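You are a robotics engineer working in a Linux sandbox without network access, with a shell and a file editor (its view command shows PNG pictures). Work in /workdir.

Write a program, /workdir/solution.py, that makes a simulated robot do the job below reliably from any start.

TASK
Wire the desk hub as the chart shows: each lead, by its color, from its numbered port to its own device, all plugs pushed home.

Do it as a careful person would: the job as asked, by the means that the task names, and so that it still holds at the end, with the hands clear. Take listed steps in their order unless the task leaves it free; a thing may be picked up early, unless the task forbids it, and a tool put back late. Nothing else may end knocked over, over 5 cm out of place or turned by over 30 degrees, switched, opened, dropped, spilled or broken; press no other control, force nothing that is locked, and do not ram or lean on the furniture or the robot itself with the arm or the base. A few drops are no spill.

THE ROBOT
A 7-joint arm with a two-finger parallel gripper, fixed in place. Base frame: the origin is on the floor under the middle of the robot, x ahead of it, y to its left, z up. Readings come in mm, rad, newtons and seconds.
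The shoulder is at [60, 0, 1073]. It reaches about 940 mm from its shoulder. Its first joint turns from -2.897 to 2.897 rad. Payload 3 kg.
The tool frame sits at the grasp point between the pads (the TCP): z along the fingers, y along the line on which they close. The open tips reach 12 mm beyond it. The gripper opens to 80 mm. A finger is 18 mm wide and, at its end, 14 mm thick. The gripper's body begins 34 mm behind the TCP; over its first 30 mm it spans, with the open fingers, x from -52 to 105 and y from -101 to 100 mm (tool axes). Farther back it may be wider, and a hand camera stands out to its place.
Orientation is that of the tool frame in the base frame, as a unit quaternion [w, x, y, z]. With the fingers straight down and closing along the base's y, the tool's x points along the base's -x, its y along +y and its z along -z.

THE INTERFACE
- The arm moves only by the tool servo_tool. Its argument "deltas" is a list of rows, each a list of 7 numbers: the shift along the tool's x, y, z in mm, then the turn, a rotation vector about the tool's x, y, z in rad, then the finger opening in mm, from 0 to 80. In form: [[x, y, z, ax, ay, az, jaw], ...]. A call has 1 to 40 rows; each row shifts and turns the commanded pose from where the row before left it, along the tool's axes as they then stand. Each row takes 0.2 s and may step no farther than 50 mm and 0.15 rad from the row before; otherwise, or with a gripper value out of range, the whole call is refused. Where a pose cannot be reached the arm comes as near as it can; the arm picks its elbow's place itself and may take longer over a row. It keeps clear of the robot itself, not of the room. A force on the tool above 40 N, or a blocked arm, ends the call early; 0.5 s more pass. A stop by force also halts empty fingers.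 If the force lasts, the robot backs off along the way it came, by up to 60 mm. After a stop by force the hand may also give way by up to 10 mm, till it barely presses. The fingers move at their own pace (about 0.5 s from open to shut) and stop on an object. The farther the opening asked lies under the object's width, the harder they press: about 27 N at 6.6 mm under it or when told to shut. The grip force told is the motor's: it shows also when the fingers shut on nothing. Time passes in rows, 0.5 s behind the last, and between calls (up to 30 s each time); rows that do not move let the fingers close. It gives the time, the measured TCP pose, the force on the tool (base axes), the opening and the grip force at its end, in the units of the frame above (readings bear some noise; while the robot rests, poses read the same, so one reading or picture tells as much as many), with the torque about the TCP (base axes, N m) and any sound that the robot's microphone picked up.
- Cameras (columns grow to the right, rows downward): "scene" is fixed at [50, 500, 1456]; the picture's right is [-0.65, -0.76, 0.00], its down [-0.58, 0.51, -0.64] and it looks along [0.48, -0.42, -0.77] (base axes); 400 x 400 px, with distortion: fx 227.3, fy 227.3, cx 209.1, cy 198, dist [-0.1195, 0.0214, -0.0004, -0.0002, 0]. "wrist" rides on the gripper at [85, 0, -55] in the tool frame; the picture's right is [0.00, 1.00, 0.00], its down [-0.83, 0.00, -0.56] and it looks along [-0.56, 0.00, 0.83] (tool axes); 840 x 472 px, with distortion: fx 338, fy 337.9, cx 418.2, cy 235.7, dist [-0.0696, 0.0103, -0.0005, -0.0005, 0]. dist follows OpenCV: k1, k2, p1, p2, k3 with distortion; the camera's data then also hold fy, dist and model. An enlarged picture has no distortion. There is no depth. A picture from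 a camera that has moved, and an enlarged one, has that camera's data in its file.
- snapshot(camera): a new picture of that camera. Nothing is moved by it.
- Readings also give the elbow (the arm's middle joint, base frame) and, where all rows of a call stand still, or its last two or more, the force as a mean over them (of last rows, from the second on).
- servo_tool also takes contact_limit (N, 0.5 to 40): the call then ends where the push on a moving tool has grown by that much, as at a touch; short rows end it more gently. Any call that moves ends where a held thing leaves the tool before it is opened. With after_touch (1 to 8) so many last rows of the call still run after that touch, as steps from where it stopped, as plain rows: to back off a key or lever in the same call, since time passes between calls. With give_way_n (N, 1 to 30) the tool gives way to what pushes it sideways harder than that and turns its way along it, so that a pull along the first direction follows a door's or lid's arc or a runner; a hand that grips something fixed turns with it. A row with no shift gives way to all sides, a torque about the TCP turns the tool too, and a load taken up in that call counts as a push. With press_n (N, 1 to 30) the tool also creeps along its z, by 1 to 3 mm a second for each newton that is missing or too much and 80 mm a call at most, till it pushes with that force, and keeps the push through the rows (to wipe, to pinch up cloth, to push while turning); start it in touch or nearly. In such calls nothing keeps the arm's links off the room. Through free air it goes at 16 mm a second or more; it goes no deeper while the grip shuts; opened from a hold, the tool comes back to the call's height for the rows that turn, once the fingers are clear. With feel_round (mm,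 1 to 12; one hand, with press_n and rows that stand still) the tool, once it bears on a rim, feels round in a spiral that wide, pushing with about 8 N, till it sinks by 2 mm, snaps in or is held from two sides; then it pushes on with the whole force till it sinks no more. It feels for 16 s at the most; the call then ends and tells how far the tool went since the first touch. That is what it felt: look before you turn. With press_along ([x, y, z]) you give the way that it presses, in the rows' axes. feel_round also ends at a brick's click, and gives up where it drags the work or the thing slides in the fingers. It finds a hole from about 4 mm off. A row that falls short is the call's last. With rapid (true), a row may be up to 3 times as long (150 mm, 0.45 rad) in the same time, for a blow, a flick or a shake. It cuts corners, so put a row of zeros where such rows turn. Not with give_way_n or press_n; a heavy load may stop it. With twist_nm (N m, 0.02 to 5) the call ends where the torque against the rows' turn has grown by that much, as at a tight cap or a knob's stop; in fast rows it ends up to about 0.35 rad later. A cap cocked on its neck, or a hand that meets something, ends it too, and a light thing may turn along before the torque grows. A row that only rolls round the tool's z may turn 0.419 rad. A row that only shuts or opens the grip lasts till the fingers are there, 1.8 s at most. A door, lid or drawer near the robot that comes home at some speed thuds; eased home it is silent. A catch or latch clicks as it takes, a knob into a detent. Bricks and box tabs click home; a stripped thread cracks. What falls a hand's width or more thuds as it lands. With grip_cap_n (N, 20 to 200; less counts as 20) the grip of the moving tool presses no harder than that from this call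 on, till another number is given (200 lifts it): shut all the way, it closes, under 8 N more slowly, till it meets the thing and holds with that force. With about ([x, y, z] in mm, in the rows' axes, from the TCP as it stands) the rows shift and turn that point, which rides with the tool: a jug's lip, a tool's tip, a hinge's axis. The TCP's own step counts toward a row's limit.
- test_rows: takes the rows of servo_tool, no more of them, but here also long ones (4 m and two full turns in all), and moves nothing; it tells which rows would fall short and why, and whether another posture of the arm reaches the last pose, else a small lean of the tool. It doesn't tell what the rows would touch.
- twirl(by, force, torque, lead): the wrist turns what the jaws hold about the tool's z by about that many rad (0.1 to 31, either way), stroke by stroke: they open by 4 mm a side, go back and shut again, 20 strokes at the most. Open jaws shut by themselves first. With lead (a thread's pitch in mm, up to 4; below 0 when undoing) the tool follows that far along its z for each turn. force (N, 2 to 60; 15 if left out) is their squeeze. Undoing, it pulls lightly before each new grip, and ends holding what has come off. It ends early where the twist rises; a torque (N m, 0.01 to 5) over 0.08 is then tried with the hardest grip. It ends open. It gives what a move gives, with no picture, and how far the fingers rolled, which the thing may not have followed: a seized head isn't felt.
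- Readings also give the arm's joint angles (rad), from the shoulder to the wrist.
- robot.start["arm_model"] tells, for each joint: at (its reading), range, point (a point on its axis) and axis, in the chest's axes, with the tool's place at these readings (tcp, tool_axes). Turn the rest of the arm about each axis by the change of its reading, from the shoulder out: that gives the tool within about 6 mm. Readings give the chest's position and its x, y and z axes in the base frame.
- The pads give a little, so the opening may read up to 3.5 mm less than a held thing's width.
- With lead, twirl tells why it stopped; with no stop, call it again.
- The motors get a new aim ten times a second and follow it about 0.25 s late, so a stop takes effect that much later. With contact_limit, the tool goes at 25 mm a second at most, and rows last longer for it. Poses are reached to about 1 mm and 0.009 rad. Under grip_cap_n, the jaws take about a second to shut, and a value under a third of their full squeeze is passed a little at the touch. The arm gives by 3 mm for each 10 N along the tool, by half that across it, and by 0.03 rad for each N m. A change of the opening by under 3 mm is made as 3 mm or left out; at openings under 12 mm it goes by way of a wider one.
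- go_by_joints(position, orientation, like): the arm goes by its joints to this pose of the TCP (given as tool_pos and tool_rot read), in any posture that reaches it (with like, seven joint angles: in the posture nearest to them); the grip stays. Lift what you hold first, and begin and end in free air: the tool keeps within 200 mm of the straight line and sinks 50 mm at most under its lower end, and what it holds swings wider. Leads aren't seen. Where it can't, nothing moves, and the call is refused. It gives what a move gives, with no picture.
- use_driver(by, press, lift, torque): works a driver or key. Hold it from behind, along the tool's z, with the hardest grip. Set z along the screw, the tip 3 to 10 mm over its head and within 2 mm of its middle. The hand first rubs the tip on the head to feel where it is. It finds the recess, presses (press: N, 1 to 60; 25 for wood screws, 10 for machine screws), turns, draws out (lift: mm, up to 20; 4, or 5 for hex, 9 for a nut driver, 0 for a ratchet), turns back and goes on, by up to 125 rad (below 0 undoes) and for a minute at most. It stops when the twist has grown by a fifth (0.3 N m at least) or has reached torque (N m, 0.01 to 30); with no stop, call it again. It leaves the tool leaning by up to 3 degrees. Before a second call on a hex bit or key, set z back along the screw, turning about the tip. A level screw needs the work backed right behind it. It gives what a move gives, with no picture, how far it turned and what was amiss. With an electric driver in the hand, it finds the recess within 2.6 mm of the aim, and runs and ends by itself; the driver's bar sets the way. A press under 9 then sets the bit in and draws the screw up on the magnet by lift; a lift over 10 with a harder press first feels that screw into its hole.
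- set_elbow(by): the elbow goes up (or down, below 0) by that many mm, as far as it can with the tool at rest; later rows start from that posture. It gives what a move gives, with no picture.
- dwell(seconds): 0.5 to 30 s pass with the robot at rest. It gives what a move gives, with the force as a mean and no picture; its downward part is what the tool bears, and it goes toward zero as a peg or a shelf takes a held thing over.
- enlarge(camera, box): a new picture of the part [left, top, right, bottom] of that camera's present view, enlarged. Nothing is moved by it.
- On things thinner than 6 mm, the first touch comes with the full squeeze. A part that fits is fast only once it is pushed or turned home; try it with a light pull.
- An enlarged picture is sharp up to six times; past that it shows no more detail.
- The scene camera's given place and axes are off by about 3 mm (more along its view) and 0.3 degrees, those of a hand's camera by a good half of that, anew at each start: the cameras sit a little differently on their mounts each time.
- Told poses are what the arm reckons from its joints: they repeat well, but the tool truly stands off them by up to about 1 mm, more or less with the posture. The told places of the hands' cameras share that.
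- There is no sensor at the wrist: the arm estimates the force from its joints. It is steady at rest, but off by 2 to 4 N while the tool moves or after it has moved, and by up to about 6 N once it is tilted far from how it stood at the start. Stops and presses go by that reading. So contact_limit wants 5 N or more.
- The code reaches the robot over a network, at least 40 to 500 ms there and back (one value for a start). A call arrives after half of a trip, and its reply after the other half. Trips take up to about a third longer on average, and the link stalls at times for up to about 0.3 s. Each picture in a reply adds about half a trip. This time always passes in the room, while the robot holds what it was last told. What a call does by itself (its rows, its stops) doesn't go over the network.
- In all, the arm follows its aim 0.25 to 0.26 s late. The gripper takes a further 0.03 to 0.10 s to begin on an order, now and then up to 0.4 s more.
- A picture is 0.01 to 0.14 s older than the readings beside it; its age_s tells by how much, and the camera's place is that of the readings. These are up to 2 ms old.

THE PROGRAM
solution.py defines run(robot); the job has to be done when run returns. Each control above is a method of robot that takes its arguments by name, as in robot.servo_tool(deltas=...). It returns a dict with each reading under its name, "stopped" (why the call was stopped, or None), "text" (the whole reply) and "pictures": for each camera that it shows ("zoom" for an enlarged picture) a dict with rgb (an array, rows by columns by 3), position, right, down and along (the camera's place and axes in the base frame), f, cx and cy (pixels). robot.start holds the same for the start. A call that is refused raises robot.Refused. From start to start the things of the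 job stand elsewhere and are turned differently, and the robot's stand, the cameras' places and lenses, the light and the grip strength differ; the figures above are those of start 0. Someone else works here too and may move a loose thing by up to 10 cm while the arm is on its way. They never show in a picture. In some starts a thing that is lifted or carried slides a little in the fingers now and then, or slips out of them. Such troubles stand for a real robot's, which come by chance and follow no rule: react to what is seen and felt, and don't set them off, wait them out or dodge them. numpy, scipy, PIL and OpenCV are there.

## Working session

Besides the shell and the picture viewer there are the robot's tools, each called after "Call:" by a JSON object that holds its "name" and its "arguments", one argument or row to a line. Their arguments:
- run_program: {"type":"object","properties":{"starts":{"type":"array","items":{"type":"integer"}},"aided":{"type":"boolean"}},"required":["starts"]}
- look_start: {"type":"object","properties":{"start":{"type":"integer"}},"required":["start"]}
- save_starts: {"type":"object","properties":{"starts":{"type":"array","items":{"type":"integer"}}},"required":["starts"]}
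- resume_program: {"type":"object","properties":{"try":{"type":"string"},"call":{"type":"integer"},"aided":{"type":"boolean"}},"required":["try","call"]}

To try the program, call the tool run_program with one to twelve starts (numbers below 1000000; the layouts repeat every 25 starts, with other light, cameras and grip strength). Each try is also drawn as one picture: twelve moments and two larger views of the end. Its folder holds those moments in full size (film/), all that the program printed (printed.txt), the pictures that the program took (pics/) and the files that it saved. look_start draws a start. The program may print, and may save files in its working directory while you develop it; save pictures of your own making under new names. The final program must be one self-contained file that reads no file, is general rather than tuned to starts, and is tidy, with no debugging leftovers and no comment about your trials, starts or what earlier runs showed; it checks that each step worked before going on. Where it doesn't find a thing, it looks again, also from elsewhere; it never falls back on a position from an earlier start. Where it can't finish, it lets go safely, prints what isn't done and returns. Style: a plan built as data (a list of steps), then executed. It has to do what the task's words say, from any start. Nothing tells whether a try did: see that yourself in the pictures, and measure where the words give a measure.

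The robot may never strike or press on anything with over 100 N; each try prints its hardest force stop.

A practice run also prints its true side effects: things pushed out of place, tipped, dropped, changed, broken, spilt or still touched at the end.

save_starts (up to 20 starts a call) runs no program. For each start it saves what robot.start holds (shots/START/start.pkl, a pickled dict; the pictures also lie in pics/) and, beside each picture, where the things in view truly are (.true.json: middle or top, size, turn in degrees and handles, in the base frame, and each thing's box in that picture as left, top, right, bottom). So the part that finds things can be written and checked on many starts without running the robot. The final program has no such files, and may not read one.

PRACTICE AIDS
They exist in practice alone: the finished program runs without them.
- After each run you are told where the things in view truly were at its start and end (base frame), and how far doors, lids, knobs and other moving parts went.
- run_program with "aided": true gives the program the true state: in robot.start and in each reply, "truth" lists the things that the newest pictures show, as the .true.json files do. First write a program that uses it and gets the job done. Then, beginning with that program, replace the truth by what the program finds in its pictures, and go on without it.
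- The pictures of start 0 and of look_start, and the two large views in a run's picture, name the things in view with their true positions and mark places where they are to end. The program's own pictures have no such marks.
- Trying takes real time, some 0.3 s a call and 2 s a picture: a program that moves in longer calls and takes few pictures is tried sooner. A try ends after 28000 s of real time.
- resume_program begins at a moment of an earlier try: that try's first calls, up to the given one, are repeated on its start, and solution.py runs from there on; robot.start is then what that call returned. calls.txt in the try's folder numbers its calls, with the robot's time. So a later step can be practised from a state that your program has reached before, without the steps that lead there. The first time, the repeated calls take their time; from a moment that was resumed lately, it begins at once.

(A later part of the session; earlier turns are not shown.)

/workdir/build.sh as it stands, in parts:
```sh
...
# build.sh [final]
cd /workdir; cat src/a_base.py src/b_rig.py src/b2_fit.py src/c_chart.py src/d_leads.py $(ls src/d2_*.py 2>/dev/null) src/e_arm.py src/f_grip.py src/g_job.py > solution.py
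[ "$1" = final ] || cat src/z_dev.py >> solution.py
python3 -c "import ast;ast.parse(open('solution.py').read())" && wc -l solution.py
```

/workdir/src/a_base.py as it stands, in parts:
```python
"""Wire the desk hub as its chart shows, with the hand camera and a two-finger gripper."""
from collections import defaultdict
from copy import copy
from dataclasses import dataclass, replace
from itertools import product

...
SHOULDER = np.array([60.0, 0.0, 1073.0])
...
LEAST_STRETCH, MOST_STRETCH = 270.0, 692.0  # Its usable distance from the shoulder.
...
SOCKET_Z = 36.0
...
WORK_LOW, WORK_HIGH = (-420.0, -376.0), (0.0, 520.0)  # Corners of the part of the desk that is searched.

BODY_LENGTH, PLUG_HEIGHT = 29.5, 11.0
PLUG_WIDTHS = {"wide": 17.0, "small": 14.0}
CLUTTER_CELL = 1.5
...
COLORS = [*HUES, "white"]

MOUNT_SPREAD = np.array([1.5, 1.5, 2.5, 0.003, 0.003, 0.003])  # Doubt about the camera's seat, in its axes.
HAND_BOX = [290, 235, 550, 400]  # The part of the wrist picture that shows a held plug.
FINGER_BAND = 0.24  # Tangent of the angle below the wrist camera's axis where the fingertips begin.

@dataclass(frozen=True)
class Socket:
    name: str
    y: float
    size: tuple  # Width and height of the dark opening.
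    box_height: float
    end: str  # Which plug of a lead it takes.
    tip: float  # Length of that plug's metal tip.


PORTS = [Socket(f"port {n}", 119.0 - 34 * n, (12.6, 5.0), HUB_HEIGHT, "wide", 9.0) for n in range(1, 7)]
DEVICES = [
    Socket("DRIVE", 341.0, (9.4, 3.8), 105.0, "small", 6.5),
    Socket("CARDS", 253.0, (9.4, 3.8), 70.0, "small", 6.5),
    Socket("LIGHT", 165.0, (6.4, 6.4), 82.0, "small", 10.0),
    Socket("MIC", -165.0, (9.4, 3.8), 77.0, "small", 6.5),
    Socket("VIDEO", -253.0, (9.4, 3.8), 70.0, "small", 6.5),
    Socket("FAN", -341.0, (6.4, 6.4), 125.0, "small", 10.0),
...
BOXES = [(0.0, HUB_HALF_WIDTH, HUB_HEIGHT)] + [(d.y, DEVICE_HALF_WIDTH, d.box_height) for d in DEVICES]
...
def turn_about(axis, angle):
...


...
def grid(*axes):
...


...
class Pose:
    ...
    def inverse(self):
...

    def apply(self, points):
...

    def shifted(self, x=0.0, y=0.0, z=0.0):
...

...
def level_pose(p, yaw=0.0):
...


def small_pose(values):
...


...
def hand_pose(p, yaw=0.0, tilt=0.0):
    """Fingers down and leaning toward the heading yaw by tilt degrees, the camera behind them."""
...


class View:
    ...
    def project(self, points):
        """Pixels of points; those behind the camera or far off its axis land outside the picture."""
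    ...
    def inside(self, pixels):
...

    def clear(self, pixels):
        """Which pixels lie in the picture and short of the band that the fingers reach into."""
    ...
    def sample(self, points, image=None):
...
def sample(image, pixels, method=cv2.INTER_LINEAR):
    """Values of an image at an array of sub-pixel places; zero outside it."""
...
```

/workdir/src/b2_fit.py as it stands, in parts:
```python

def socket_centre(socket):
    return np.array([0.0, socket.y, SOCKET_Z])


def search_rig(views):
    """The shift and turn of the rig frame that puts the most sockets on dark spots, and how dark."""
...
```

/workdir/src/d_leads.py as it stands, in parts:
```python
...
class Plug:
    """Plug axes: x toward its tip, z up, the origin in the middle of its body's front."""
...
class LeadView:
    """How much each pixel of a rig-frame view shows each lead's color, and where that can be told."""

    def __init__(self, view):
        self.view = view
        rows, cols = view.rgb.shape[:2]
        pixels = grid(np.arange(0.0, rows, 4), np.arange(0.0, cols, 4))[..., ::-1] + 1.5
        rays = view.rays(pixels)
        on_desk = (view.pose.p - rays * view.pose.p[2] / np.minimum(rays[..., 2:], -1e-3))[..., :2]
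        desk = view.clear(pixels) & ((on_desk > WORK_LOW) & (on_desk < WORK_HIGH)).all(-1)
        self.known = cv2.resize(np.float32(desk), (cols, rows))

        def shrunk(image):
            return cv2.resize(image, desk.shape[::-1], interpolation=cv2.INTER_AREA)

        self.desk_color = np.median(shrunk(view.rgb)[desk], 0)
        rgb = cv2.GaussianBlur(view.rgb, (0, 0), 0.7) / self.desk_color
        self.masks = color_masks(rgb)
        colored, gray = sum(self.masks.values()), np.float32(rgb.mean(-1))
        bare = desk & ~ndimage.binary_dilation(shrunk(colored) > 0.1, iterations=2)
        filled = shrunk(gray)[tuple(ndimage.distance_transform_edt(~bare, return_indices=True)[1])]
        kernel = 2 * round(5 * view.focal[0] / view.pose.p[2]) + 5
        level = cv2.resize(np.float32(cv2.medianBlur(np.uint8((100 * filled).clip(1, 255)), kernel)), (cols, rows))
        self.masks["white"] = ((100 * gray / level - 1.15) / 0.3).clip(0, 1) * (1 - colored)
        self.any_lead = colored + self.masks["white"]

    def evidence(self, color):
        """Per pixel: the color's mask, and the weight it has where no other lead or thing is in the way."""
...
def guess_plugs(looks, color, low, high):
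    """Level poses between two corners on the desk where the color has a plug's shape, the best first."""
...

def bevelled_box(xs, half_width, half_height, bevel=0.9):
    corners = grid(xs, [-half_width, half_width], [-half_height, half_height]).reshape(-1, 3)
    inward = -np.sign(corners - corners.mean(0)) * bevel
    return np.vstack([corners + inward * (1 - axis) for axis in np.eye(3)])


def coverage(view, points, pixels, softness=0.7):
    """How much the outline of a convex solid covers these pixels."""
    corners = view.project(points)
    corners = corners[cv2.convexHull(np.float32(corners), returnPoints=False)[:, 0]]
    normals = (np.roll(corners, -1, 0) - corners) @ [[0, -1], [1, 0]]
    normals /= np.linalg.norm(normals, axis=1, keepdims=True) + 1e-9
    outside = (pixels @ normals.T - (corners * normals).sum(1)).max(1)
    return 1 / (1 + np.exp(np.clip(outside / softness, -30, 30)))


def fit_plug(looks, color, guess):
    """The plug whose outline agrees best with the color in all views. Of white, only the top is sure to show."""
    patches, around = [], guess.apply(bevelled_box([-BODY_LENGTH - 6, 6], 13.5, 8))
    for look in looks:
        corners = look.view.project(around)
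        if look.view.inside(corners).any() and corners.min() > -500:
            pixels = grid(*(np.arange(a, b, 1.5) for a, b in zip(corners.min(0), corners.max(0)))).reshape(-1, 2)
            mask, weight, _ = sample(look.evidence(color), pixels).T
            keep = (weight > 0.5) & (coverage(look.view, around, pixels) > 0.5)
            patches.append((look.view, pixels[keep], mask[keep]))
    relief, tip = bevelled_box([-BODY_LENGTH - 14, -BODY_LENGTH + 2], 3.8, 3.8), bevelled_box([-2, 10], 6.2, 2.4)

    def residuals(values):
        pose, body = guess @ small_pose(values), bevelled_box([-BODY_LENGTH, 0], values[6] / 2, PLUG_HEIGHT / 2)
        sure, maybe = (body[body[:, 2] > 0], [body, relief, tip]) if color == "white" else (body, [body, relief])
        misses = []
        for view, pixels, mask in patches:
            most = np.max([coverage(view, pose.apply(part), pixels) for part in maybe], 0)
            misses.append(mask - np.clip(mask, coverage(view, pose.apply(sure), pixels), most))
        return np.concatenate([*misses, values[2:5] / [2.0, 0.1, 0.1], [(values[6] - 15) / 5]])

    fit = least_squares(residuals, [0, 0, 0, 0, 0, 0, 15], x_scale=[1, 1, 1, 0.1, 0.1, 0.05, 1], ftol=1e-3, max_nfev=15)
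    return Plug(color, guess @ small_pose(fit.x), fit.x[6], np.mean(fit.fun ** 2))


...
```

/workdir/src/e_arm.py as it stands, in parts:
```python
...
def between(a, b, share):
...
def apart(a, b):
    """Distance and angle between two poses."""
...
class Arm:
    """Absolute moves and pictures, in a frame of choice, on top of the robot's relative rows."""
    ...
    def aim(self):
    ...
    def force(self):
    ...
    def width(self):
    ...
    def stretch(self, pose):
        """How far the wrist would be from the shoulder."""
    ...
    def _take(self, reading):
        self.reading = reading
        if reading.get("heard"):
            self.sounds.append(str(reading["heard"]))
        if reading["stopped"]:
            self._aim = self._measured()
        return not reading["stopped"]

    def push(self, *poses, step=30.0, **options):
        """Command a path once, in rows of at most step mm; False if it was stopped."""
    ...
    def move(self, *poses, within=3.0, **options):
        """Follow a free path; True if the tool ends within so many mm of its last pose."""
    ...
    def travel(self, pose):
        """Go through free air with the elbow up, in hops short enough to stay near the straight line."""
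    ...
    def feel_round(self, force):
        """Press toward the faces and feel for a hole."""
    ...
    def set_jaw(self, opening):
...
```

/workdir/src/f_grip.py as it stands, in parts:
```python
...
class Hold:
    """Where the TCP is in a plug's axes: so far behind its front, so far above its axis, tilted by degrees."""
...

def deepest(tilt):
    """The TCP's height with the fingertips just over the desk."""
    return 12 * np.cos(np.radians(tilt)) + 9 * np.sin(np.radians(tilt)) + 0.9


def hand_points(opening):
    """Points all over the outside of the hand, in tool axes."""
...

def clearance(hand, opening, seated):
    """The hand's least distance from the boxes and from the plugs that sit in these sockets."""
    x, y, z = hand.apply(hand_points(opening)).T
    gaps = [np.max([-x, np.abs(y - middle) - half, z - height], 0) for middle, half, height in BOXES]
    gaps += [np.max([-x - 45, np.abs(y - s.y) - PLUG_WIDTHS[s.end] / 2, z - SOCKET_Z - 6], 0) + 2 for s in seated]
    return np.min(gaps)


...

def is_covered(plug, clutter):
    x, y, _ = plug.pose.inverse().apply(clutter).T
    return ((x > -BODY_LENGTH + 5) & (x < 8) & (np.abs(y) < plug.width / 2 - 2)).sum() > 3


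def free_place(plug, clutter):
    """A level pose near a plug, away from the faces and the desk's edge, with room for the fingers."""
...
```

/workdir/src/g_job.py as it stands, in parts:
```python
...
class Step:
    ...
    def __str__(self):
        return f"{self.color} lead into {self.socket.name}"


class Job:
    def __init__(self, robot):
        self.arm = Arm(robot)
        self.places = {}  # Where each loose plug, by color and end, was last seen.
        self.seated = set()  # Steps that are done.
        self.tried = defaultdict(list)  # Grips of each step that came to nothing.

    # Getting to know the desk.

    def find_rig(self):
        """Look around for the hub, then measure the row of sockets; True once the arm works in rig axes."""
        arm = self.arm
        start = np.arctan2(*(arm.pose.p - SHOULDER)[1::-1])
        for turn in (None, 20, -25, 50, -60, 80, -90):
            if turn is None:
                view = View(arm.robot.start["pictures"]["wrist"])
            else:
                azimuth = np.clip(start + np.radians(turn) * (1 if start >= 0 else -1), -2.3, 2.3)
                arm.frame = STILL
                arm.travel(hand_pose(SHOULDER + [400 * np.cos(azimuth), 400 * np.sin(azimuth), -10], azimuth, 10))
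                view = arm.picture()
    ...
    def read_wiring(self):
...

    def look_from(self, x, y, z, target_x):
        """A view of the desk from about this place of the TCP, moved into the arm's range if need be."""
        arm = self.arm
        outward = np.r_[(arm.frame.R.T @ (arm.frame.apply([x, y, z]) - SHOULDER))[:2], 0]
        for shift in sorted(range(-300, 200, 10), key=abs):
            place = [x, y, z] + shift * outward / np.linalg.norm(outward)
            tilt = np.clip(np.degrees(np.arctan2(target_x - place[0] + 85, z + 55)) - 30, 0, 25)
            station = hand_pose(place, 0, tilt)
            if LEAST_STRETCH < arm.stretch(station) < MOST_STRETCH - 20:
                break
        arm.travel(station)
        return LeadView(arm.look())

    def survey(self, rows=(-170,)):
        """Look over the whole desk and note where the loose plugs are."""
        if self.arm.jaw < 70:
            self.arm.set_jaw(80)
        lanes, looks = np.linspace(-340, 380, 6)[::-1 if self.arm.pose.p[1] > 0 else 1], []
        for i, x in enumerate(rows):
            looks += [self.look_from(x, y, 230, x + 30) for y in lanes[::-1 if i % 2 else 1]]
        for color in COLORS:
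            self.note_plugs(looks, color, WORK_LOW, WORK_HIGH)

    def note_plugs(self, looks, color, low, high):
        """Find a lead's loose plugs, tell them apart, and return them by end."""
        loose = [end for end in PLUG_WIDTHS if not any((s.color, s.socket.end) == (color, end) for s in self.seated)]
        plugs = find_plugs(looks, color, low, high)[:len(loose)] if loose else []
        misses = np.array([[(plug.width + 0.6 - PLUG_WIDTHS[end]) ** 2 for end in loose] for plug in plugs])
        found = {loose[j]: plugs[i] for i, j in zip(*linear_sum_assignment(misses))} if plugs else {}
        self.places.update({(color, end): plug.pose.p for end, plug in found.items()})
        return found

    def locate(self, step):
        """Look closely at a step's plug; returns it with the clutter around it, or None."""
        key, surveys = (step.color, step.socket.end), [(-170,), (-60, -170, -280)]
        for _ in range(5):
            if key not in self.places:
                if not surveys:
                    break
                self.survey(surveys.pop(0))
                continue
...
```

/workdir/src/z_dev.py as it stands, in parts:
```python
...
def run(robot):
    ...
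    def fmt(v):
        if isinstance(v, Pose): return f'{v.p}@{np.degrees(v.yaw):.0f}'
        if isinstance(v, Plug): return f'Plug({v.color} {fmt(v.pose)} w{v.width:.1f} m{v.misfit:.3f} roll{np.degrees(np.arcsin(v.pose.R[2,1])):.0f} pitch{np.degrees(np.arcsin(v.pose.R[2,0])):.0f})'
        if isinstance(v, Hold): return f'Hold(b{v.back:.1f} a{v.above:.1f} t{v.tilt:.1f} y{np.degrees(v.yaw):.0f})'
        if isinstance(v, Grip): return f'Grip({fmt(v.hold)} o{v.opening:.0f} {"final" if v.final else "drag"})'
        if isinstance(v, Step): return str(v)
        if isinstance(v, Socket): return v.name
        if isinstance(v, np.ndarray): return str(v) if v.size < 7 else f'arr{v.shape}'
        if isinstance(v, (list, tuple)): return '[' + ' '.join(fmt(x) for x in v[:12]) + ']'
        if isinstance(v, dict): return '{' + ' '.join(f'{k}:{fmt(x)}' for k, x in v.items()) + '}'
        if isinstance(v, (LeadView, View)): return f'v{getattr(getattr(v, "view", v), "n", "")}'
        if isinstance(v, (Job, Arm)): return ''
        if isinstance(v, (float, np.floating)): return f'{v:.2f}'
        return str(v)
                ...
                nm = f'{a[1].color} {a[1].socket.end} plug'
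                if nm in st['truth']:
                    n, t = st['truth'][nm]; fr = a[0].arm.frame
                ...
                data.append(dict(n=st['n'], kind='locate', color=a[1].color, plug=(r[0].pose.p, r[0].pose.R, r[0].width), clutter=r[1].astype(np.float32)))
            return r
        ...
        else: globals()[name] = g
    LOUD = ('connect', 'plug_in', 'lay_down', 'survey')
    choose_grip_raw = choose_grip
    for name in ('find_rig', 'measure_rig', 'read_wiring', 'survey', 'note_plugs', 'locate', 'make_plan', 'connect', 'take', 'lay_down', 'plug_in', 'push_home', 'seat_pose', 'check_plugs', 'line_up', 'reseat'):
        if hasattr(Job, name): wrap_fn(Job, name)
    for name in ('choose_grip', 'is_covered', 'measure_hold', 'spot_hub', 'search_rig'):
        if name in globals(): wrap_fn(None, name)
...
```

View /workdir/view/a.png

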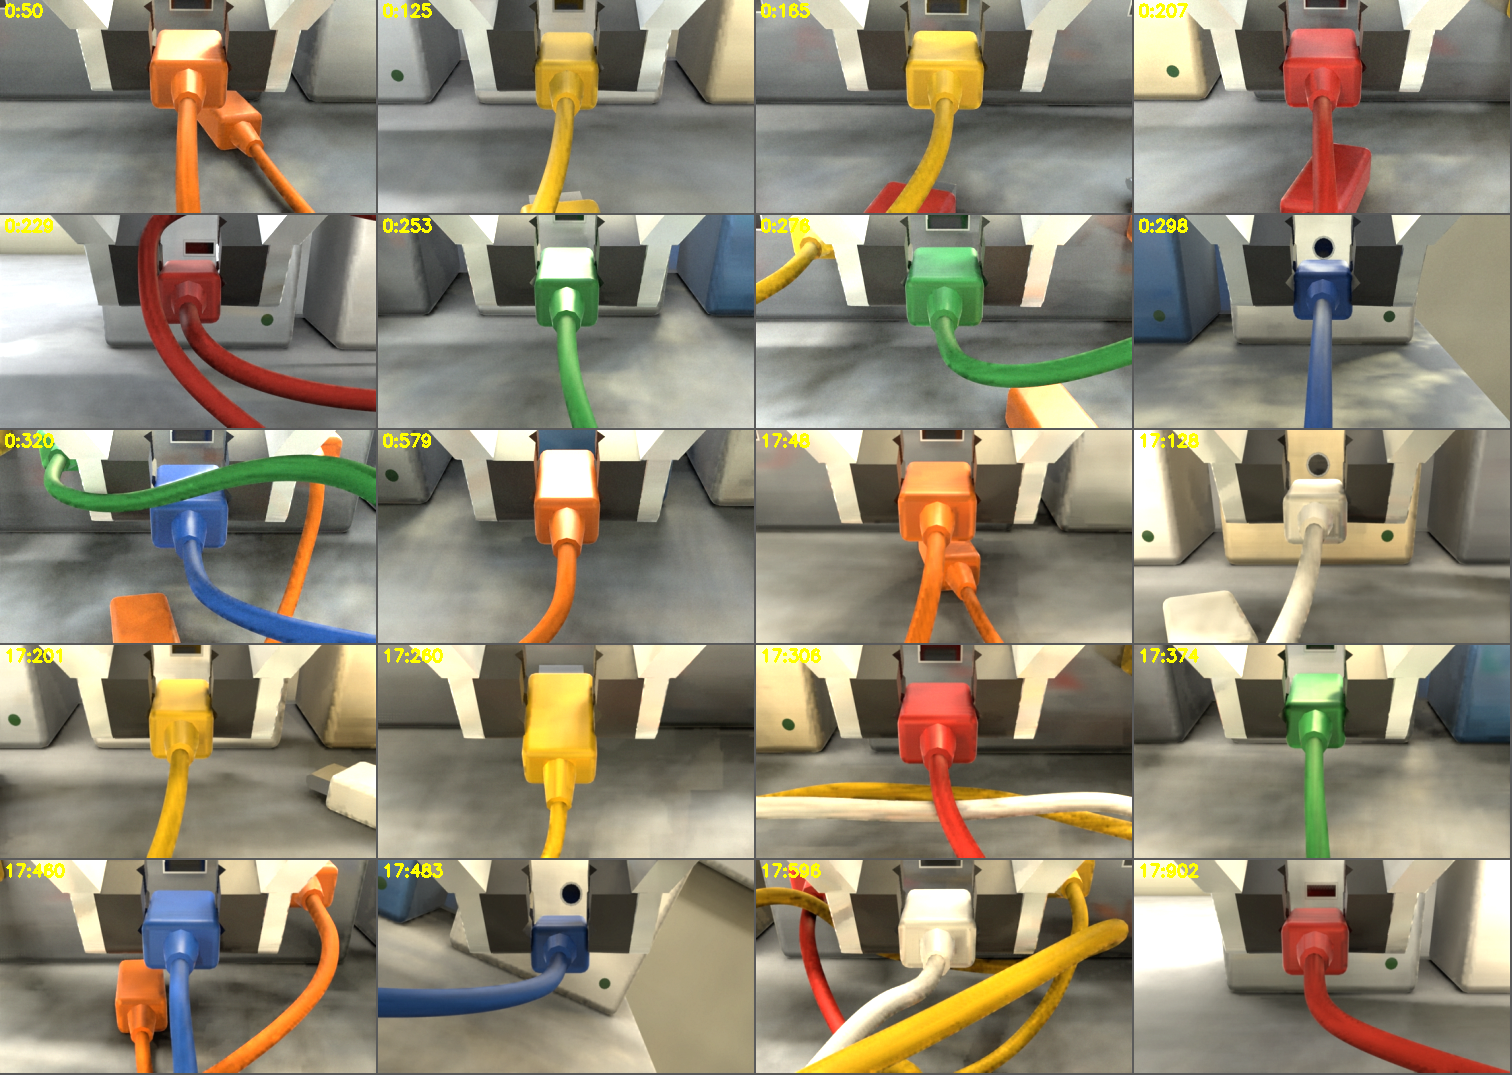

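```bash
cd /workdir && cp -r src src_010 && python3 - <<'E'
import re
p='src/a_base.py'; s=open(p).read()
s=s.replace("from itertools import product","from itertools import combinations, permutations, product")
s=s.replace("BODY_LENGTH, PLUG_HEIGHT = 29.5, 11.0","BODY_LENGTH, PLUG_HEIGHT, RELIEF_LENGTH, CORD_LENGTH = 29.5, 11.0, 14.0, 370.0")
s=s.replace("HAND_BOX = [290, 235, 550, 400]","HAND_BOX = [300, 260, 540, 440]")
s=s.replace('''    tip: float  # Length of that plug's metal tip.
''','''    tip: float  # Length of that plug's metal tip.

    @property
    def centre(self):
        return np.array([0.0, self.y, SOCKET_Z])

    @property
    def plug_width(self):
        return PLUG_WIDTHS[self.end]
''')
open(p,'w').write(s)
p='src/b2_fit.py'; s=open(p).read()
s=s.replace('''def socket_centre(socket):
    return np.array([0.0, socket.y, SOCKET_Z])


''','').replace('socket_centre(socket)','socket.centre')
open(p,'w').write(s)

p='src/d_leads.py'; s=open(p).read()
s=s.replace('''    def __init__(self, view):
        self.view = view
''','''    def __init__(self, view, seated=()):
        self.view = view
''')
s=s.replace('''        self.known = cv2.resize(np.float32(desk), (cols, rows))
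''','''        self.known = cv2.resize(np.float32(desk), (cols, rows))
        for socket in seated:
            blank_out(self.known, view, level_pose(socket.centre), plug_parts(socket.plug_width, 1.5)[:2])
''')
i=s.index('def bevelled_box'); j=s.index('def coverage')
s=s[:i]+'''def bevelled_box(xs, half_width, half_height, bevel=0.9):
    corners = grid(xs, [-half_width, half_width], [-half_height, half_height]).reshape(-1, 3)
    inward = -np.sign(corners - corners.mean(0)) * bevel
    return np.vstack([corners + inward * (1 - axis) for axis in np.eye(3)])


def plug_parts(width, margin=0.0):
    """The corners of a plug's body, strain relief and tip."""
    parts = ((-BODY_LENGTH, 0, width / 2, PLUG_HEIGHT / 2), (-BODY_LENGTH - RELIEF_LENGTH, 2 - BODY_LENGTH, 3.8, 3.8),
             (-2, 10, 6.2, 2.4))
    return [bevelled_box([rear - margin, front + margin], y + margin, z + margin) for rear, front, y, z in parts]


def blank_out(image, view, pose, parts):
    for part in parts:
        corners = view.project(pose.apply(part))
        if corners.min() > -500:
            cv2.fillConvexPoly(image, cv2.convexHull(np.int32(corners.round())), 0)


'''+s[j:]
i=s.index('def fit_plug')
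s=s[:i]+'''def color_patches(looks, color, pose, margin):
    """Per view, the pixels round a plug at this pose that no other lead hides, with the color's mask there."""
    patches, around = [], pose.apply(bevelled_box([-BODY_LENGTH - margin, 6], 13.5, 8))
    for look in looks:
        corners = look.view.project(around)
        if look.view.inside(corners).any() and corners.min() > -500:
            pixels = grid(*(np.arange(a, b, 1.5) for a, b in zip(corners.min(0), corners.max(0)))).reshape(-1, 2)
            mask, weight, _ = sample(look.evidence(color), pixels).T
            keep = (weight > 0.5) & (coverage(look.view, around, pixels) > 0.5)
            patches.append((look.view, pixels[keep], mask[keep]))
    return patches


def outline_misses(patches, color, pose, width):
    """Per pixel, how much more of the color shows than a plug explains. Of white, only the top is sure to show."""
    body, relief, tip = plug_parts(width)
    sure, maybe = (body[body[:, 2] > 0], [body, relief, tip]) if color == "white" else (body, [body, relief])
    misses = [np.zeros(0)]
    for view, pixels, mask in patches:
        most = np.max([coverage(view, pose.apply(part), pixels) for part in maybe], 0)
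        misses.append(mask - np.clip(mask, coverage(view, pose.apply(sure), pixels), most))
    return np.concatenate(misses)


def fit_plug(looks, color, guess, widths):
    """The plug, of one of these widths, whose outline agrees best with the color in all views."""
    patches, usual, spread = color_patches(looks, color, guess, 6), np.mean(widths) - 0.6, 0.4 + np.ptp(widths)

    def residuals(values):
        misses = outline_misses(patches, color, guess @ small_pose(values), values[6])
        return np.r_[misses, values[2:5] / [1.2, 0.06, 0.06], (values[6] - usual) / spread]

    fit = least_squares(residuals, [0] * 6 + [usual], x_scale=[1, 1, 1, 0.1, 0.1, 0.05, 1], ftol=1e-3, max_nfev=15)
    return Plug(color, guess @ small_pose(fit.x), fit.x[6] + 0.6, np.mean(fit.fun ** 2))


def find_plugs(looks, color, widths, low=WORK_LOW, high=WORK_HIGH):
    """The loose plugs of a color, the surest first."""
    plugs = [(score, fit_plug(looks, color, pose, widths)) for score, pose in guess_plugs(looks, color, low, high)]
    plugs = [(score - 5 * plug.misfit, plug) for score, plug in plugs if 9 < plug.width < 21 and plug.pose.p[2] < 20]
    return [plug for score, plug in sorted(plugs, key=lambda entry: -entry[0]) if score > 0.75]


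def stand_out(look, color, socket):
    """How far a plug stands out of its socket, or None if it isn't in it."""
    seat, gaps = level_pose(socket.centre), np.arange(-2, 12, 0.5)
    patches = color_patches([look], color, seat, 16)
    misses = [outline_misses(patches, color, seat.shifted(x=-gap), socket.plug_width - 0.6) for gap in gaps]
    best = np.argmin([np.sum(miss ** 2) for miss in misses])
    shown = sum(np.sum(mask ** 2) for _, _, mask in patches)
    return gaps[best] if np.sum(misses[best] ** 2) < shown else None


def find_clutter(looks, plug):
    """Places on the desk around a plug, in cells of CLUTTER_CELL, on or over which something else lies."""
    span = np.arange(-135, 135, CLUTTER_CELL)
    points = grid(span + plug.pose.p[0] - 30, span + plug.pose.p[1], [2, 5, 8, 11, 14, 18, 22, 26, 30, 34, 38])
    own, labels = COLORS.index(plug.color), []
    for look in looks:
        masks = [cv2.dilate(look.masks[name], np.ones((3, 3))) for name in COLORS]
        for mask in masks[own], masks[-1]:
            blank_out(mask, look.view, plug.pose, plug_parts(plug.width, 2.0))
        bare = np.float32(np.max(masks, 0) < 0.5)
        blank_out(bare, look.view, plug.pose, plug_parts(plug.width, 2.0))
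        label = np.where(look.known > 0.5, np.argmax([np.full_like(bare, 0.5), bare, *masks], 0), 0)
        labels.append(sample(np.uint8(label), look.view.project(points), cv2.INTER_NEAREST))
    labels = np.array(labels)
    solid = (labels != 1).all(0)
    taken = [(solid & ((labels == i + 2).sum(0) >= 2)).any(-1) for i in range(len(COLORS))]
    x, y, _ = np.moveaxis(plug.pose.inverse().apply(points[:, :, 0]), -1, 0)
    taken[own] &= ~((x < -BODY_LENGTH) & (x > -75) & (np.abs(y) < 1 - x / 8))
    strand = ndimage.binary_dilation(ndimage.binary_opening(taken[own], np.ones((2, 2))), iterations=7)
    taken[own] |= strand & (x > -BODY_LENGTH) & (x < 8) & (np.abs(y) < plug.width / 2)
    return points[:, :, 0][np.any(taken, 0)]
'''
open(p,'w').write(s)

p='src/f_grip.py'; s=open(p).read()
i=s.index('@dataclass(frozen=True)\nclass Grip'); j=s.index('def deepest')
s=s[:i]+'''@dataclass(frozen=True)
class Grip:
    """The fingers come down so far ahead of the hold, then slide to it and shove other cords out of their way."""
    hold: Hold
    opening: float
    final: bool  # Fit to plug in with, not only to pull the plug clear.
    ahead: float
    entry_opening: float


'''+s[j:]
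i=s.index('def clearance'); j=s.index('def is_covered')
s=s[:i]+'''def clearance(hand, opening, seated=()):
    """The hand's least distance from the boxes and from the plugs that sit in these sockets."""
    x, y, z = hand.apply(hand_points(opening)).T
    gaps = [np.max([-x, np.abs(y - middle) - half, z - height], 0) for middle, half, height in BOXES]
    gaps += [np.max([-x - 45, np.abs(y - s.y) - s.plug_width / 2, z - SOCKET_Z - 6], 0) + 2 for s in seated]
    return np.min(gaps)


def can_insert(socket, hold):
    return hold.tilt < 40 and clearance(level_pose(socket.centre) @ hold.hand, socket.plug_width) >= 3


def grip_options(socket):
    """Every grip worth trying on a socket's plug, with what it costs on a bare desk."""
    for back, tilt in product((8, 13, 17, 20, 24, 28, 31, 44, 52), (8, 14, 20, 25, 29)):
        straight = Hold(back, deepest(tilt) - PLUG_HEIGHT / 2, tilt)
        final = 15 < back < 32 and tilt > 10 and can_insert(socket, straight)
        base = abs(back - 21) / 5 + abs(tilt - 20) / 8 if final else 14 + 6 * (back > 40) + tilt / 10
        for yaw, gap, ahead in product((0, -12, 12, -24, 24), (5, 9, 14), (0, 8, 16, 26, 40, -10, -18, -28)):
            if ahead and not final:
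                continue
            hold = replace(straight, yaw=np.radians(yaw))
            slack = gap + 18 * abs(np.sin(hold.yaw))
            opening = (socket.plug_width if back < 40 else 9) + slack
            entry_opening = 12 if back - ahead < -15 else 9 + slack if back - ahead > 43 else opening
            shove = 0 if not ahead else 2 + ahead / 16 if ahead > 0 else 3 - ahead / 8
            yield base + abs(yaw) / 9 + (14 - gap) / 6 + shove, Grip(hold, opening, final, ahead, entry_opening)


def on_desk(plug):
    return level_pose([*plug.pose.p[:2], PLUG_HEIGHT / 2], plug.pose.yaw)


def grip_poses(plug, grip):
    """The hand where it comes down and where it shuts."""
    return [on_desk(plug) @ grip.hold.hand.shifted(x=ahead) for ahead in (grip.ahead, 0)]


def choose_grip(arm, plug, socket, clutter, seated, tried):
    """The least hindered grip on a loose plug and its cost; no grip if the hand can't get at it."""
    best = (np.inf, None)
    clutter = clutter[np.linalg.norm(clutter - plug.pose.p, axis=1) < 80]
    for cost, grip in sorted(grip_options(socket), key=lambda entry: entry[0]):
        if cost > best[0]:
            break
        entry, hand = grip_poses(plug, grip)
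        tips = 12 * np.sin(np.radians(grip.hold.tilt))
        x, y, _ = np.abs(level_pose(entry.p, entry.yaw).inverse().apply(clutter) - [tips - 1, 0, 0]).T
        y -= grip.entry_opening / 2
        pinched, under, near = (x < 10) & (y < 0), (x < 10) & (y < 14), (x < 13) & (y < 17)
        cost += (2 * pinched.sum() + under.sum() + 0.25 * near.sum()) * CLUTTER_CELL ** 2 / 10
        cost += sum(7 * np.exp(-np.sum((old - entry.p)[:2] ** 2) / 80) for old in tried)
        if cost < best[0] and all(clearance(pose, grip.opening, seated) >= 4 and arm.stretch(pose) < MOST_STRETCH
                                  for pose in (entry, hand)):
            best = (cost, grip)
    return best


'''+s[j:]
s=s.replace('''def is_covered(plug, clutter):
    x, y, _ = plug.pose.inverse().apply(clutter).T
    return ((x > -BODY_LENGTH + 5) & (x < 8) & (np.abs(y) < plug.width / 2 - 2)).sum() > 3
''','''def is_covered(plug, grip, clutter):
    """Whether a cord will lie over the plug in front of the fingers."""
    x, y, _ = plug.pose.inverse().apply(clutter).T
    return ((x > grip.ahead - grip.hold.back) & (x < 10) & (np.abs(y) < plug.width / 2)).sum() > 3
''')
open(p,'w').write(s)

p='src/g_job.py'; s=open(p).read()
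i=s.index('class Job:')
s=s[:i]+'''def hindrance(sockets, plug):
    """How much the cord between two sockets would hinder taking a plug; most where it runs along it."""
    t, (a, b) = np.linspace(0, 1, 60)[:, None], (np.array([-BODY_LENGTH - RELIEF_LENGTH, s.y]) for s in sockets)
    arcs = [a + (b - a) * t * t * (3 - 2 * t) - 4 * t * (1 - t) * [depth, 0] for depth in range(20, 200, 10)]
    arc = min(arcs, key=lambda arc: abs(np.linalg.norm(np.diff(arc, axis=0), axis=1).sum() - CORD_LENGTH))
    arc = np.vstack([np.linspace(a * [0, 1], a, 8, endpoint=False), arc, np.linspace(b, b * [0, 1], 8)[1:]])
    x, y, _ = plug.pose.inverse().apply(np.c_[arc, np.zeros(len(arc))]).T
    lengths = np.hypot(np.gradient(x), np.gradient(y)) + 2 * np.abs(np.gradient(x))
    return np.sum(lengths * np.exp(-((x + 18) / 32) ** 2 - (y / 28) ** 2)) / 50


def make_plan(wiring, plugs):
    """The steps, in an order that lays few cords over waiting plugs and carries no plug across its fellow."""
    covers = {(a, b): sum(hindrance(wiring[a], plug) for (color, _), plug in plugs.items() if color == b)
              for a, b in permutations(wiring, 2)}
    plan = []
    for color in min(permutations(wiring), key=lambda order: sum(covers[pair] for pair in combinations(order, 2))):
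        right, left = sorted(wiring[color], key=lambda socket: socket.y)
        ys = [plug.pose.p[1] for (name, _), plug in plugs.items() if name == color] or [0]
        leftward = left.y + right.y > 2 * np.mean(ys)
        plan += [Step(color, socket) for socket in ((left, right) if leftward else (right, left))]
    return plan


'''+s[i:]
s=s.replace('''        return f"{self.color} lead into {self.socket.name}"
''','''        return f"{self.color} lead into {self.socket.name}"

    @property
    def plug(self):
        return self.color, self.socket.end
''')
i=s.index('class Job:'); j=s.index('    # Getting to know')
s=s[:i]+'''class Job:
    def __init__(self, robot):
        self.arm = Arm(robot)
        self.plugs = {}  # Each loose plug, by color and end, as it was last seen.
        self.seated = set()  # Steps that are done.
        self.tried = defaultdict(list)  # Per step, the places where the fingers came down in vain.
        self.pops_checked = 0

    @property
    def filled(self):
        return [step.socket for step in self.seated]

'''+s[j:]
i=s.index('    def look_from')
s=s[:i]+'''    def look_from(self, x, y, z, target_x):
        """A view of the desk with the camera at about this place, moved into the arm's range if need be."""
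        arm = self.arm
        outward = np.r_[(arm.frame.R.T @ (arm.frame.apply([x, y, z]) - SHOULDER))[:2], 0]
        for shift in sorted(range(-300, 200, 10), key=abs):
            place = [x, y, z] + shift * outward / np.linalg.norm(outward)
            tilt = np.clip(np.degrees(np.arctan2(target_x - place[0], z)) - 24, -15, 25)
            station = hand_pose(place, 0, tilt) @ level_pose(-CAMERA_PLACE)
            if LEAST_STRETCH < arm.stretch(station) < MOST_STRETCH - 15 and station.p[0] < 45:
                break
        arm.travel(station.shifted(z=max(0, 150 - station.p[2]) if station.p[0] > -70 else 0))
        return arm.look()

    def survey(self, rows=(-255,)):
        """Look over the whole desk and note where the loose plugs are."""
        if self.arm.jaw < 70:
            self.arm.set_jaw(80)
        lanes, looks = np.linspace(-320, 380, 6)[::-1 if self.arm.pose.p[1] > 0 else 1], []
        for i, x in enumerate(rows):
            looks += [LeadView(self.look_from(x, y, 285, x + 125), self.filled) for y in lanes[::-1 if i % 2 else 1]]
        for color in COLORS:
            self.note_plugs(looks, color, WORK_LOW, WORK_HIGH)

    def note_plugs(self, looks, color, low, high):
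        """Find a lead's loose plugs, tell them apart by width and former place, and return them."""
        loose = [(color, end) for end in PLUG_WIDTHS if all(step.plug != (color, end) for step in self.seated)]
        plugs = loose and find_plugs(looks, color, [PLUG_WIDTHS[end] for _, end in loose], low, high)[:len(loose)]
        if not plugs:
            return {}

        def doubt(plug, key):
            moved = np.linalg.norm(plug.pose.p - self.plugs[key].pose.p) if key in self.plugs else np.inf
            return abs(plug.width - PLUG_WIDTHS[key[1]]) + min(moved / 15, 1.5)

        pairs = zip(*linear_sum_assignment([[doubt(plug, key) for key in loose] for plug in plugs]))
        found = {loose[j]: plugs[i] for i, j in pairs}
        self.plugs.update(found)
        return found

    def locate(self, step):
        """Look closely at a step's plug; returns it with the clutter around it, or None."""
        surveys = [(-255,), (-150, -370)]
        for _ in range(6):
            if step.plug not in self.plugs:
                if not surveys:
                    break
                self.survey(surveys.pop(0))
                continue
            x, y, _ = place = self.plugs[step.plug].pose.apply([-15, 0, 0])
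            side = 90 if self.arm.pose.p[1] > y else -90
            looks = [LeadView(self.look_from(x + dx, y + dy, 205, x - 5), self.filled)
                     for dx, dy in ((-115, side), (-30, 0), (-115, -side))]
            low, high = np.maximum(place[:2] - 180, WORK_LOW), np.minimum(place[:2] + 180, WORK_HIGH)
            plug = self.note_plugs(looks, step.color, low, high).get(step.plug)
            if not plug:
                del self.plugs[step.plug]
            elif np.linalg.norm(plug.pose.apply([-15, 0, 0]) - place) < 45:
                return plug, find_clutter(looks, plug)
        return None

    def check_seats(self):
        """Look at the plugs that were put in; push home those that stand out and strike off those that are gone."""
        self.pops_checked = self.arm.sounds.count("pop")
        lanes = np.linspace(-255, 255, 4)[::-1 if self.arm.pose.p[1] > 0 else 1]
        gaps = {}
        for lane in lanes:
            steps = [step for step in self.seated if min(lanes, key=lambda y: abs(y - step.socket.y + 1)) == lane]
            if steps:
                look = LeadView(self.look_from(-55, lane, 225, -30))
                gaps.update({step: stand_out(look, step.color, step.socket) for step in steps})
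        for step, gap in gaps.items():
            if gap is None:
                self.seated.remove(step)
            elif gap > 3 and not self.reseat(step, gap):
                self.seated.remove(step)
        return gaps

    # Handling a plug.

    def connect(self, step):
        """One attempt at a step: take the plug and push it home, or else bring it to a better place."""
        arm, found = self.arm, self.locate(step)
        if not found:
            return False
        plug, clutter = found
        _, grip = choose_grip(arm, plug, step.socket, clutter, self.filled, self.tried[step])
        if not grip:
            return False
        hold = self.take(plug, grip)
        self.tried[step].append(grip_poses(plug, grip)[0].p)
        if hold and grip.final and self.holds(PLUG_HEIGHT):
            self.turn_over(step, replace(hold, yaw=0.0), free_place(plug, clutter))
        elif not hold or not (self.holds(step.socket.plug_width) or (not grip.final and 2 < arm.width < 12)):
            self.let_go(grip.opening)
        else:
            hold = replace(hold, yaw=0.0)
            if is_covered(plug, grip, clutter):
                arm.push(arm.aim.shifted(*on_desk(plug).R @ [-32, 0, 1.5]), step=8, contact_limit=TUG)
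            if not grip.final:
                self.lay_down(step, hold, free_place(plug, clutter))
            elif self.plug_in(step, hold):
                self.seated.add(step)
                del self.plugs[step.plug]
                self.let_go(step.socket.plug_width + 5)
                return True
            else:
                self.lay_down(step, hold, level_pose([min(arm.pose.p[0], -100), arm.pose.p[1], PLUG_HEIGHT / 2]))
        return False

    def holds(self, width):
        return abs(self.arm.width + PAD_GIVE - width) < 1.0

    def take(self, plug, grip):
        """Lower the fingers round a plug and shut them; returns the hold, or None if they didn't get there."""
        arm = self.arm
        entry, hand = grip_poses(plug, grip)
        arm.travel(entry.shifted(z=130))
        arm.jaw = grip.entry_opening
        if not arm.move(entry.shifted(z=65)):
            return None
        top = plug.pose.apply(grid(np.linspace(-BODY_LENGTH + 4, -4, 6), [-3, 0, 3], [5]))
        look = LeadView(arm.look())
        mask, weight, _ = look.view.sample(top, look.evidence(plug.color)).T
        if (weight * (1 - mask)).mean() > 0.4 or not arm.move(entry.shifted(z=16), step=15, within=1.2):
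            return None
        arm.push(entry, step=2, contact_limit=6)
        lacking = arm.pose.p[2] - entry.p[2]
        if lacking > 2.8:
            return None
        rise = max(lacking, 0) + 0.6 if arm.reading["stopped"] else 0
        if grip.entry_opening != grip.opening:
            arm.set_jaw(grip.opening)
        if grip.ahead or rise:
            arm.push(hand.shifted(z=rise), step=3, contact_limit=TUG)
        arm.set_jaw(0)
        x, _, z = on_desk(plug).inverse().apply(arm.pose.p)
        return replace(grip.hold, back=-x, above=z)

    def lay_down(self, step, hold, place):
        arm, hand = self.arm, place @ hold.hand
        if arm.width > 1:
            height = max(arm.pose.p[2], hand.p[2] + 8)
            arm.move(arm.aim.shifted(z=height - arm.aim.p[2]), hand.shifted(z=height - hand.p[2]), step=12,
                     contact_limit=TUG)
            arm.push(arm.aim.shifted(z=hand.p[2] + 0.5 - arm.aim.p[2]), step=4, contact_limit=6)
        self.note_let_go(step, hold)
        self.let_go(max(arm.width + 8, 14))

    def turn_over(self, step, hold, place):
        """Tip a plug that stands on its edge onto its face, by letting it go aslant just over the desk."""
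        arm, side = self.arm, (-1) ** len(self.tried[step])
        over = place.shifted(z=44)
        aslant = over @ Pose(np.zeros(3), turn_about(0, side * np.radians(47))) @ hold.hand
        if clearance(aslant, 30, self.filled) > 5:
            arm.move(arm.aim.shifted(z=44), over @ hold.hand, aslant, step=12, contact_limit=TUG)
        self.note_let_go(step, hold)
        arm.set_jaw(30)
        arm.move(over.shifted(z=30) @ hold.hand)
        self.let_go(30)

    def note_let_go(self, step, hold):
        pose = self.arm.pose @ hold.hand.inverse()
        self.plugs[step.plug] = replace(self.plugs[step.plug], pose=level_pose([*pose.p[:2], PLUG_HEIGHT / 2], pose.yaw))

    def let_go(self, opening):
        """Open the fingers and draw the hand up and away from the faces."""
        arm = self.arm
        arm.set_jaw(max(opening, arm.width))
        up = arm.aim.shifted(x=-8, z=30)
        arm.move(up, step=10)
        arm.move(Pose(np.array([min(up.p[0] - 20, -70), up.p[1], 150]), up.R))
        arm.set_jaw(80)

    def seat_pose(self, socket, hold):
        """A plug's pose in a socket. A round plug is rolled about its axis where that brings it within reach."""
        for roll in range(0, 31, 2) if socket.size[0] == socket.size[1] else [0]:
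            seat = Pose(socket.centre, turn_about(0, np.sign(socket.y) * np.radians(roll)))
            if self.arm.stretch(seat.shifted(x=3) @ hold.hand) < MOST_STRETCH:
                break
        return seat

    def carry(self, *poses):
        """Take the held plug along a path; False if it slips out or its cord holds it back."""
        arm = self.arm
        for pose in poses:
            for _ in range(3):
                start = arm.aim
                if arm.move(pose, step=20, contact_limit=TUG):
                    break
                if arm.width < 9:
                    return False
                if np.linalg.norm(arm.force) > 0.8 * TUG:
                    arm.push(between(arm.aim, start, min(1, 30 / (apart(arm.aim, start)[0] + 1))), step=10)
            else:
                return False
        return True

    def plug_in(self, step, hold):
        """Carry the held plug to its socket and push it home; True once it has snapped in."""
        arm, socket = self.arm, step.socket
        seat = self.seat_pose(socket, hold)
        raised = Pose(np.array([min(arm.aim.p[0], -85), arm.aim.p[1], CARRY_Z]), arm.aim.R)
        before = seat.shifted(x=-65) @ hold.hand
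        if not self.carry(arm.aim.shifted(z=14), raised, before.shifted(z=CARRY_Z - before.p[2])):
            return False
        for attempt in range(3):
            if not self.carry(seat.shifted(x=-33, z=22) @ hold.hand, seat.shifted(x=-33, z=-7) @ hold.hand):
                break
            if not self.holds(socket.plug_width):
                break
            arm.look(HAND_BOX)
            arm.move(seat.shifted(x=-socket.tip - 3) @ hold.hand, step=8, within=0.7)
            if self.push_home(seat @ hold.hand):
                return True
            arm.push(Pose(arm.aim.p - [25, 0, 0], arm.aim.R), step=4)
        arm.move(Pose(np.array([min(arm.aim.p[0], -70), arm.aim.p[1], 70]), arm.aim.R), step=12, contact_limit=TUG)
        return False

    def push_home(self, home):
        """Push straight; if the plug doesn't snap in, feel for the socket and push again."""
        arm = self.arm
        heard = len(arm.sounds)

        def snapped():
            return "snap" in arm.sounds[heard:]

        arm.push(home.shifted(x=5), step=2, contact_limit=26)
        if not snapped():
            arm.feel_round(24)
        if not snapped():
            arm.push(Pose(np.r_[home.p[0] + 7, arm.pose.p[1:]], home.R), step=2, contact_limit=30)
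        if snapped() and arm.force[0] < -7:
            arm.push(arm.aim.shifted(x=0.17 * (arm.force[0] + 5)))
        return snapped()

    def reseat(self, step, gap):
        """Take a plug that stands out of its socket and push it home."""
        arm, hold = self.arm, Hold(27, 8, 29)
        home = self.seat_pose(step.socket, hold) @ hold.hand
        arm.travel(home.shifted(x=-45, z=110))
        arm.jaw = step.socket.plug_width + 5
        if arm.move(home.shifted(x=-gap - 5, z=35)) and arm.move(home.shifted(x=-gap), step=4, contact_limit=6):
            arm.set_jaw(0)
            arm.push(home.shifted(x=7), step=2, contact_limit=28)
        pushed = self.holds(step.socket.plug_width)
        self.let_go(step.socket.plug_width + 5)
        return pushed

    def execute(self, plan):
        """Go through the plan, coming back to steps that failed or came undone; returns those still open."""
        for _ in range(4):
            for step in plan:
                for _ in range(3):
                    if step in self.seated:
                        break
                    self.connect(step)
                    if self.arm.sounds.count("pop") > self.pops_checked:
                        self.check_seats()
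            self.check_seats()
            if len(self.seated) == len(plan) or self.arm.reading["clock"] > 900:
                break
        return [step for step in plan if step not in self.seated]


def run(robot):
    job = Job(robot)
    wiring = job.find_rig() and job.read_wiring()
    if not wiring:
        print("Not done: the hub or its chart was not found; no lead is plugged in.")
        return
    job.survey()
    missing = job.execute(make_plan(wiring, job.plugs))
    job.look_from(-230, 0, 330, -60)
    print("Not done: " + "; ".join(map(str, missing)) if missing else "All six leads are plugged in.")
'''
open(p,'w').write(s)

p='src/a_base.py'; s=open(p).read()
s=s.replace('''MOUNT_SPREAD =''','''PAD_GIVE = 0.8  # The opening reads so much less than a held plug's width.
CARRY_Z = 88.0  # The TCP's height while it carries a plug over the other cords.
TUG = 10.0  # The most, in newtons, that a cord is pulled.

CAMERA_PLACE = np.array([85.0, 0.0, -55.0])  # In tool axes.
MOUNT_SPREAD =''')
open(p,'w').write(s)
p='src/e_arm.py'; s=open(p).read()
s=s.replace('''        if reading.get("heard"):
            self.sounds.append(str(reading["heard"]))
''','''        self.sounds += re.findall("snap|pop", str(reading.get("heard")))
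''')
open(p,'w').write(s)
p='src/a_base.py'; s=open(p).read()
s=s.replace("from collections import","import re\nfrom collections import")
open(p,'w').write(s)

p='src/z_dev.py'; s=open(p).read()
s=s.replace('''o{v.opening:.0f} {"final"''','''o{v.opening:.0f} ahead{v.ahead} eo{v.entry_opening:.0f} {"final"''')
s=s.replace("'check_plugs', 'line_up', 'reseat')","'check_seats', 'line_up', 'reseat', 'turn_over', 'carry')")
s=s.replace("'spot_hub', 'search_rig')","'spot_hub', 'search_rig', 'make_plan')")
s=s.replace("return '{' + ' '.join(f'{k}:{fmt(x)}'","return '{' + ' '.join(f'{fmt(k)}:{fmt(x)}'")
s=s.replace("if isinstance(v, Step): return str(v)","if isinstance(v, Step): return v.color + '>' + v.socket.name.replace(' ', '')")
s=s.replace("LOUD = ('connect', 'plug_in', 'lay_down', 'survey')","LOUD = ('connect', 'plug_in', 'lay_down', 'survey', 'turn_over', 'reseat')")
open(p,'w').write(s)
E
grep -n "socket_centre" src/*; sed -i 's/socket_centre(\([a-z.]*\))/\1.centre/g' src/*.py; ./build.sh; grep -h "heard\|snap\|pop" runs/010_start0/log.txt | grep -o "} [a-z, ]*" | sort | uniq -c
```

```text
1229 solution.py
      9 } snap  
      1 } snap stopped in row 
```

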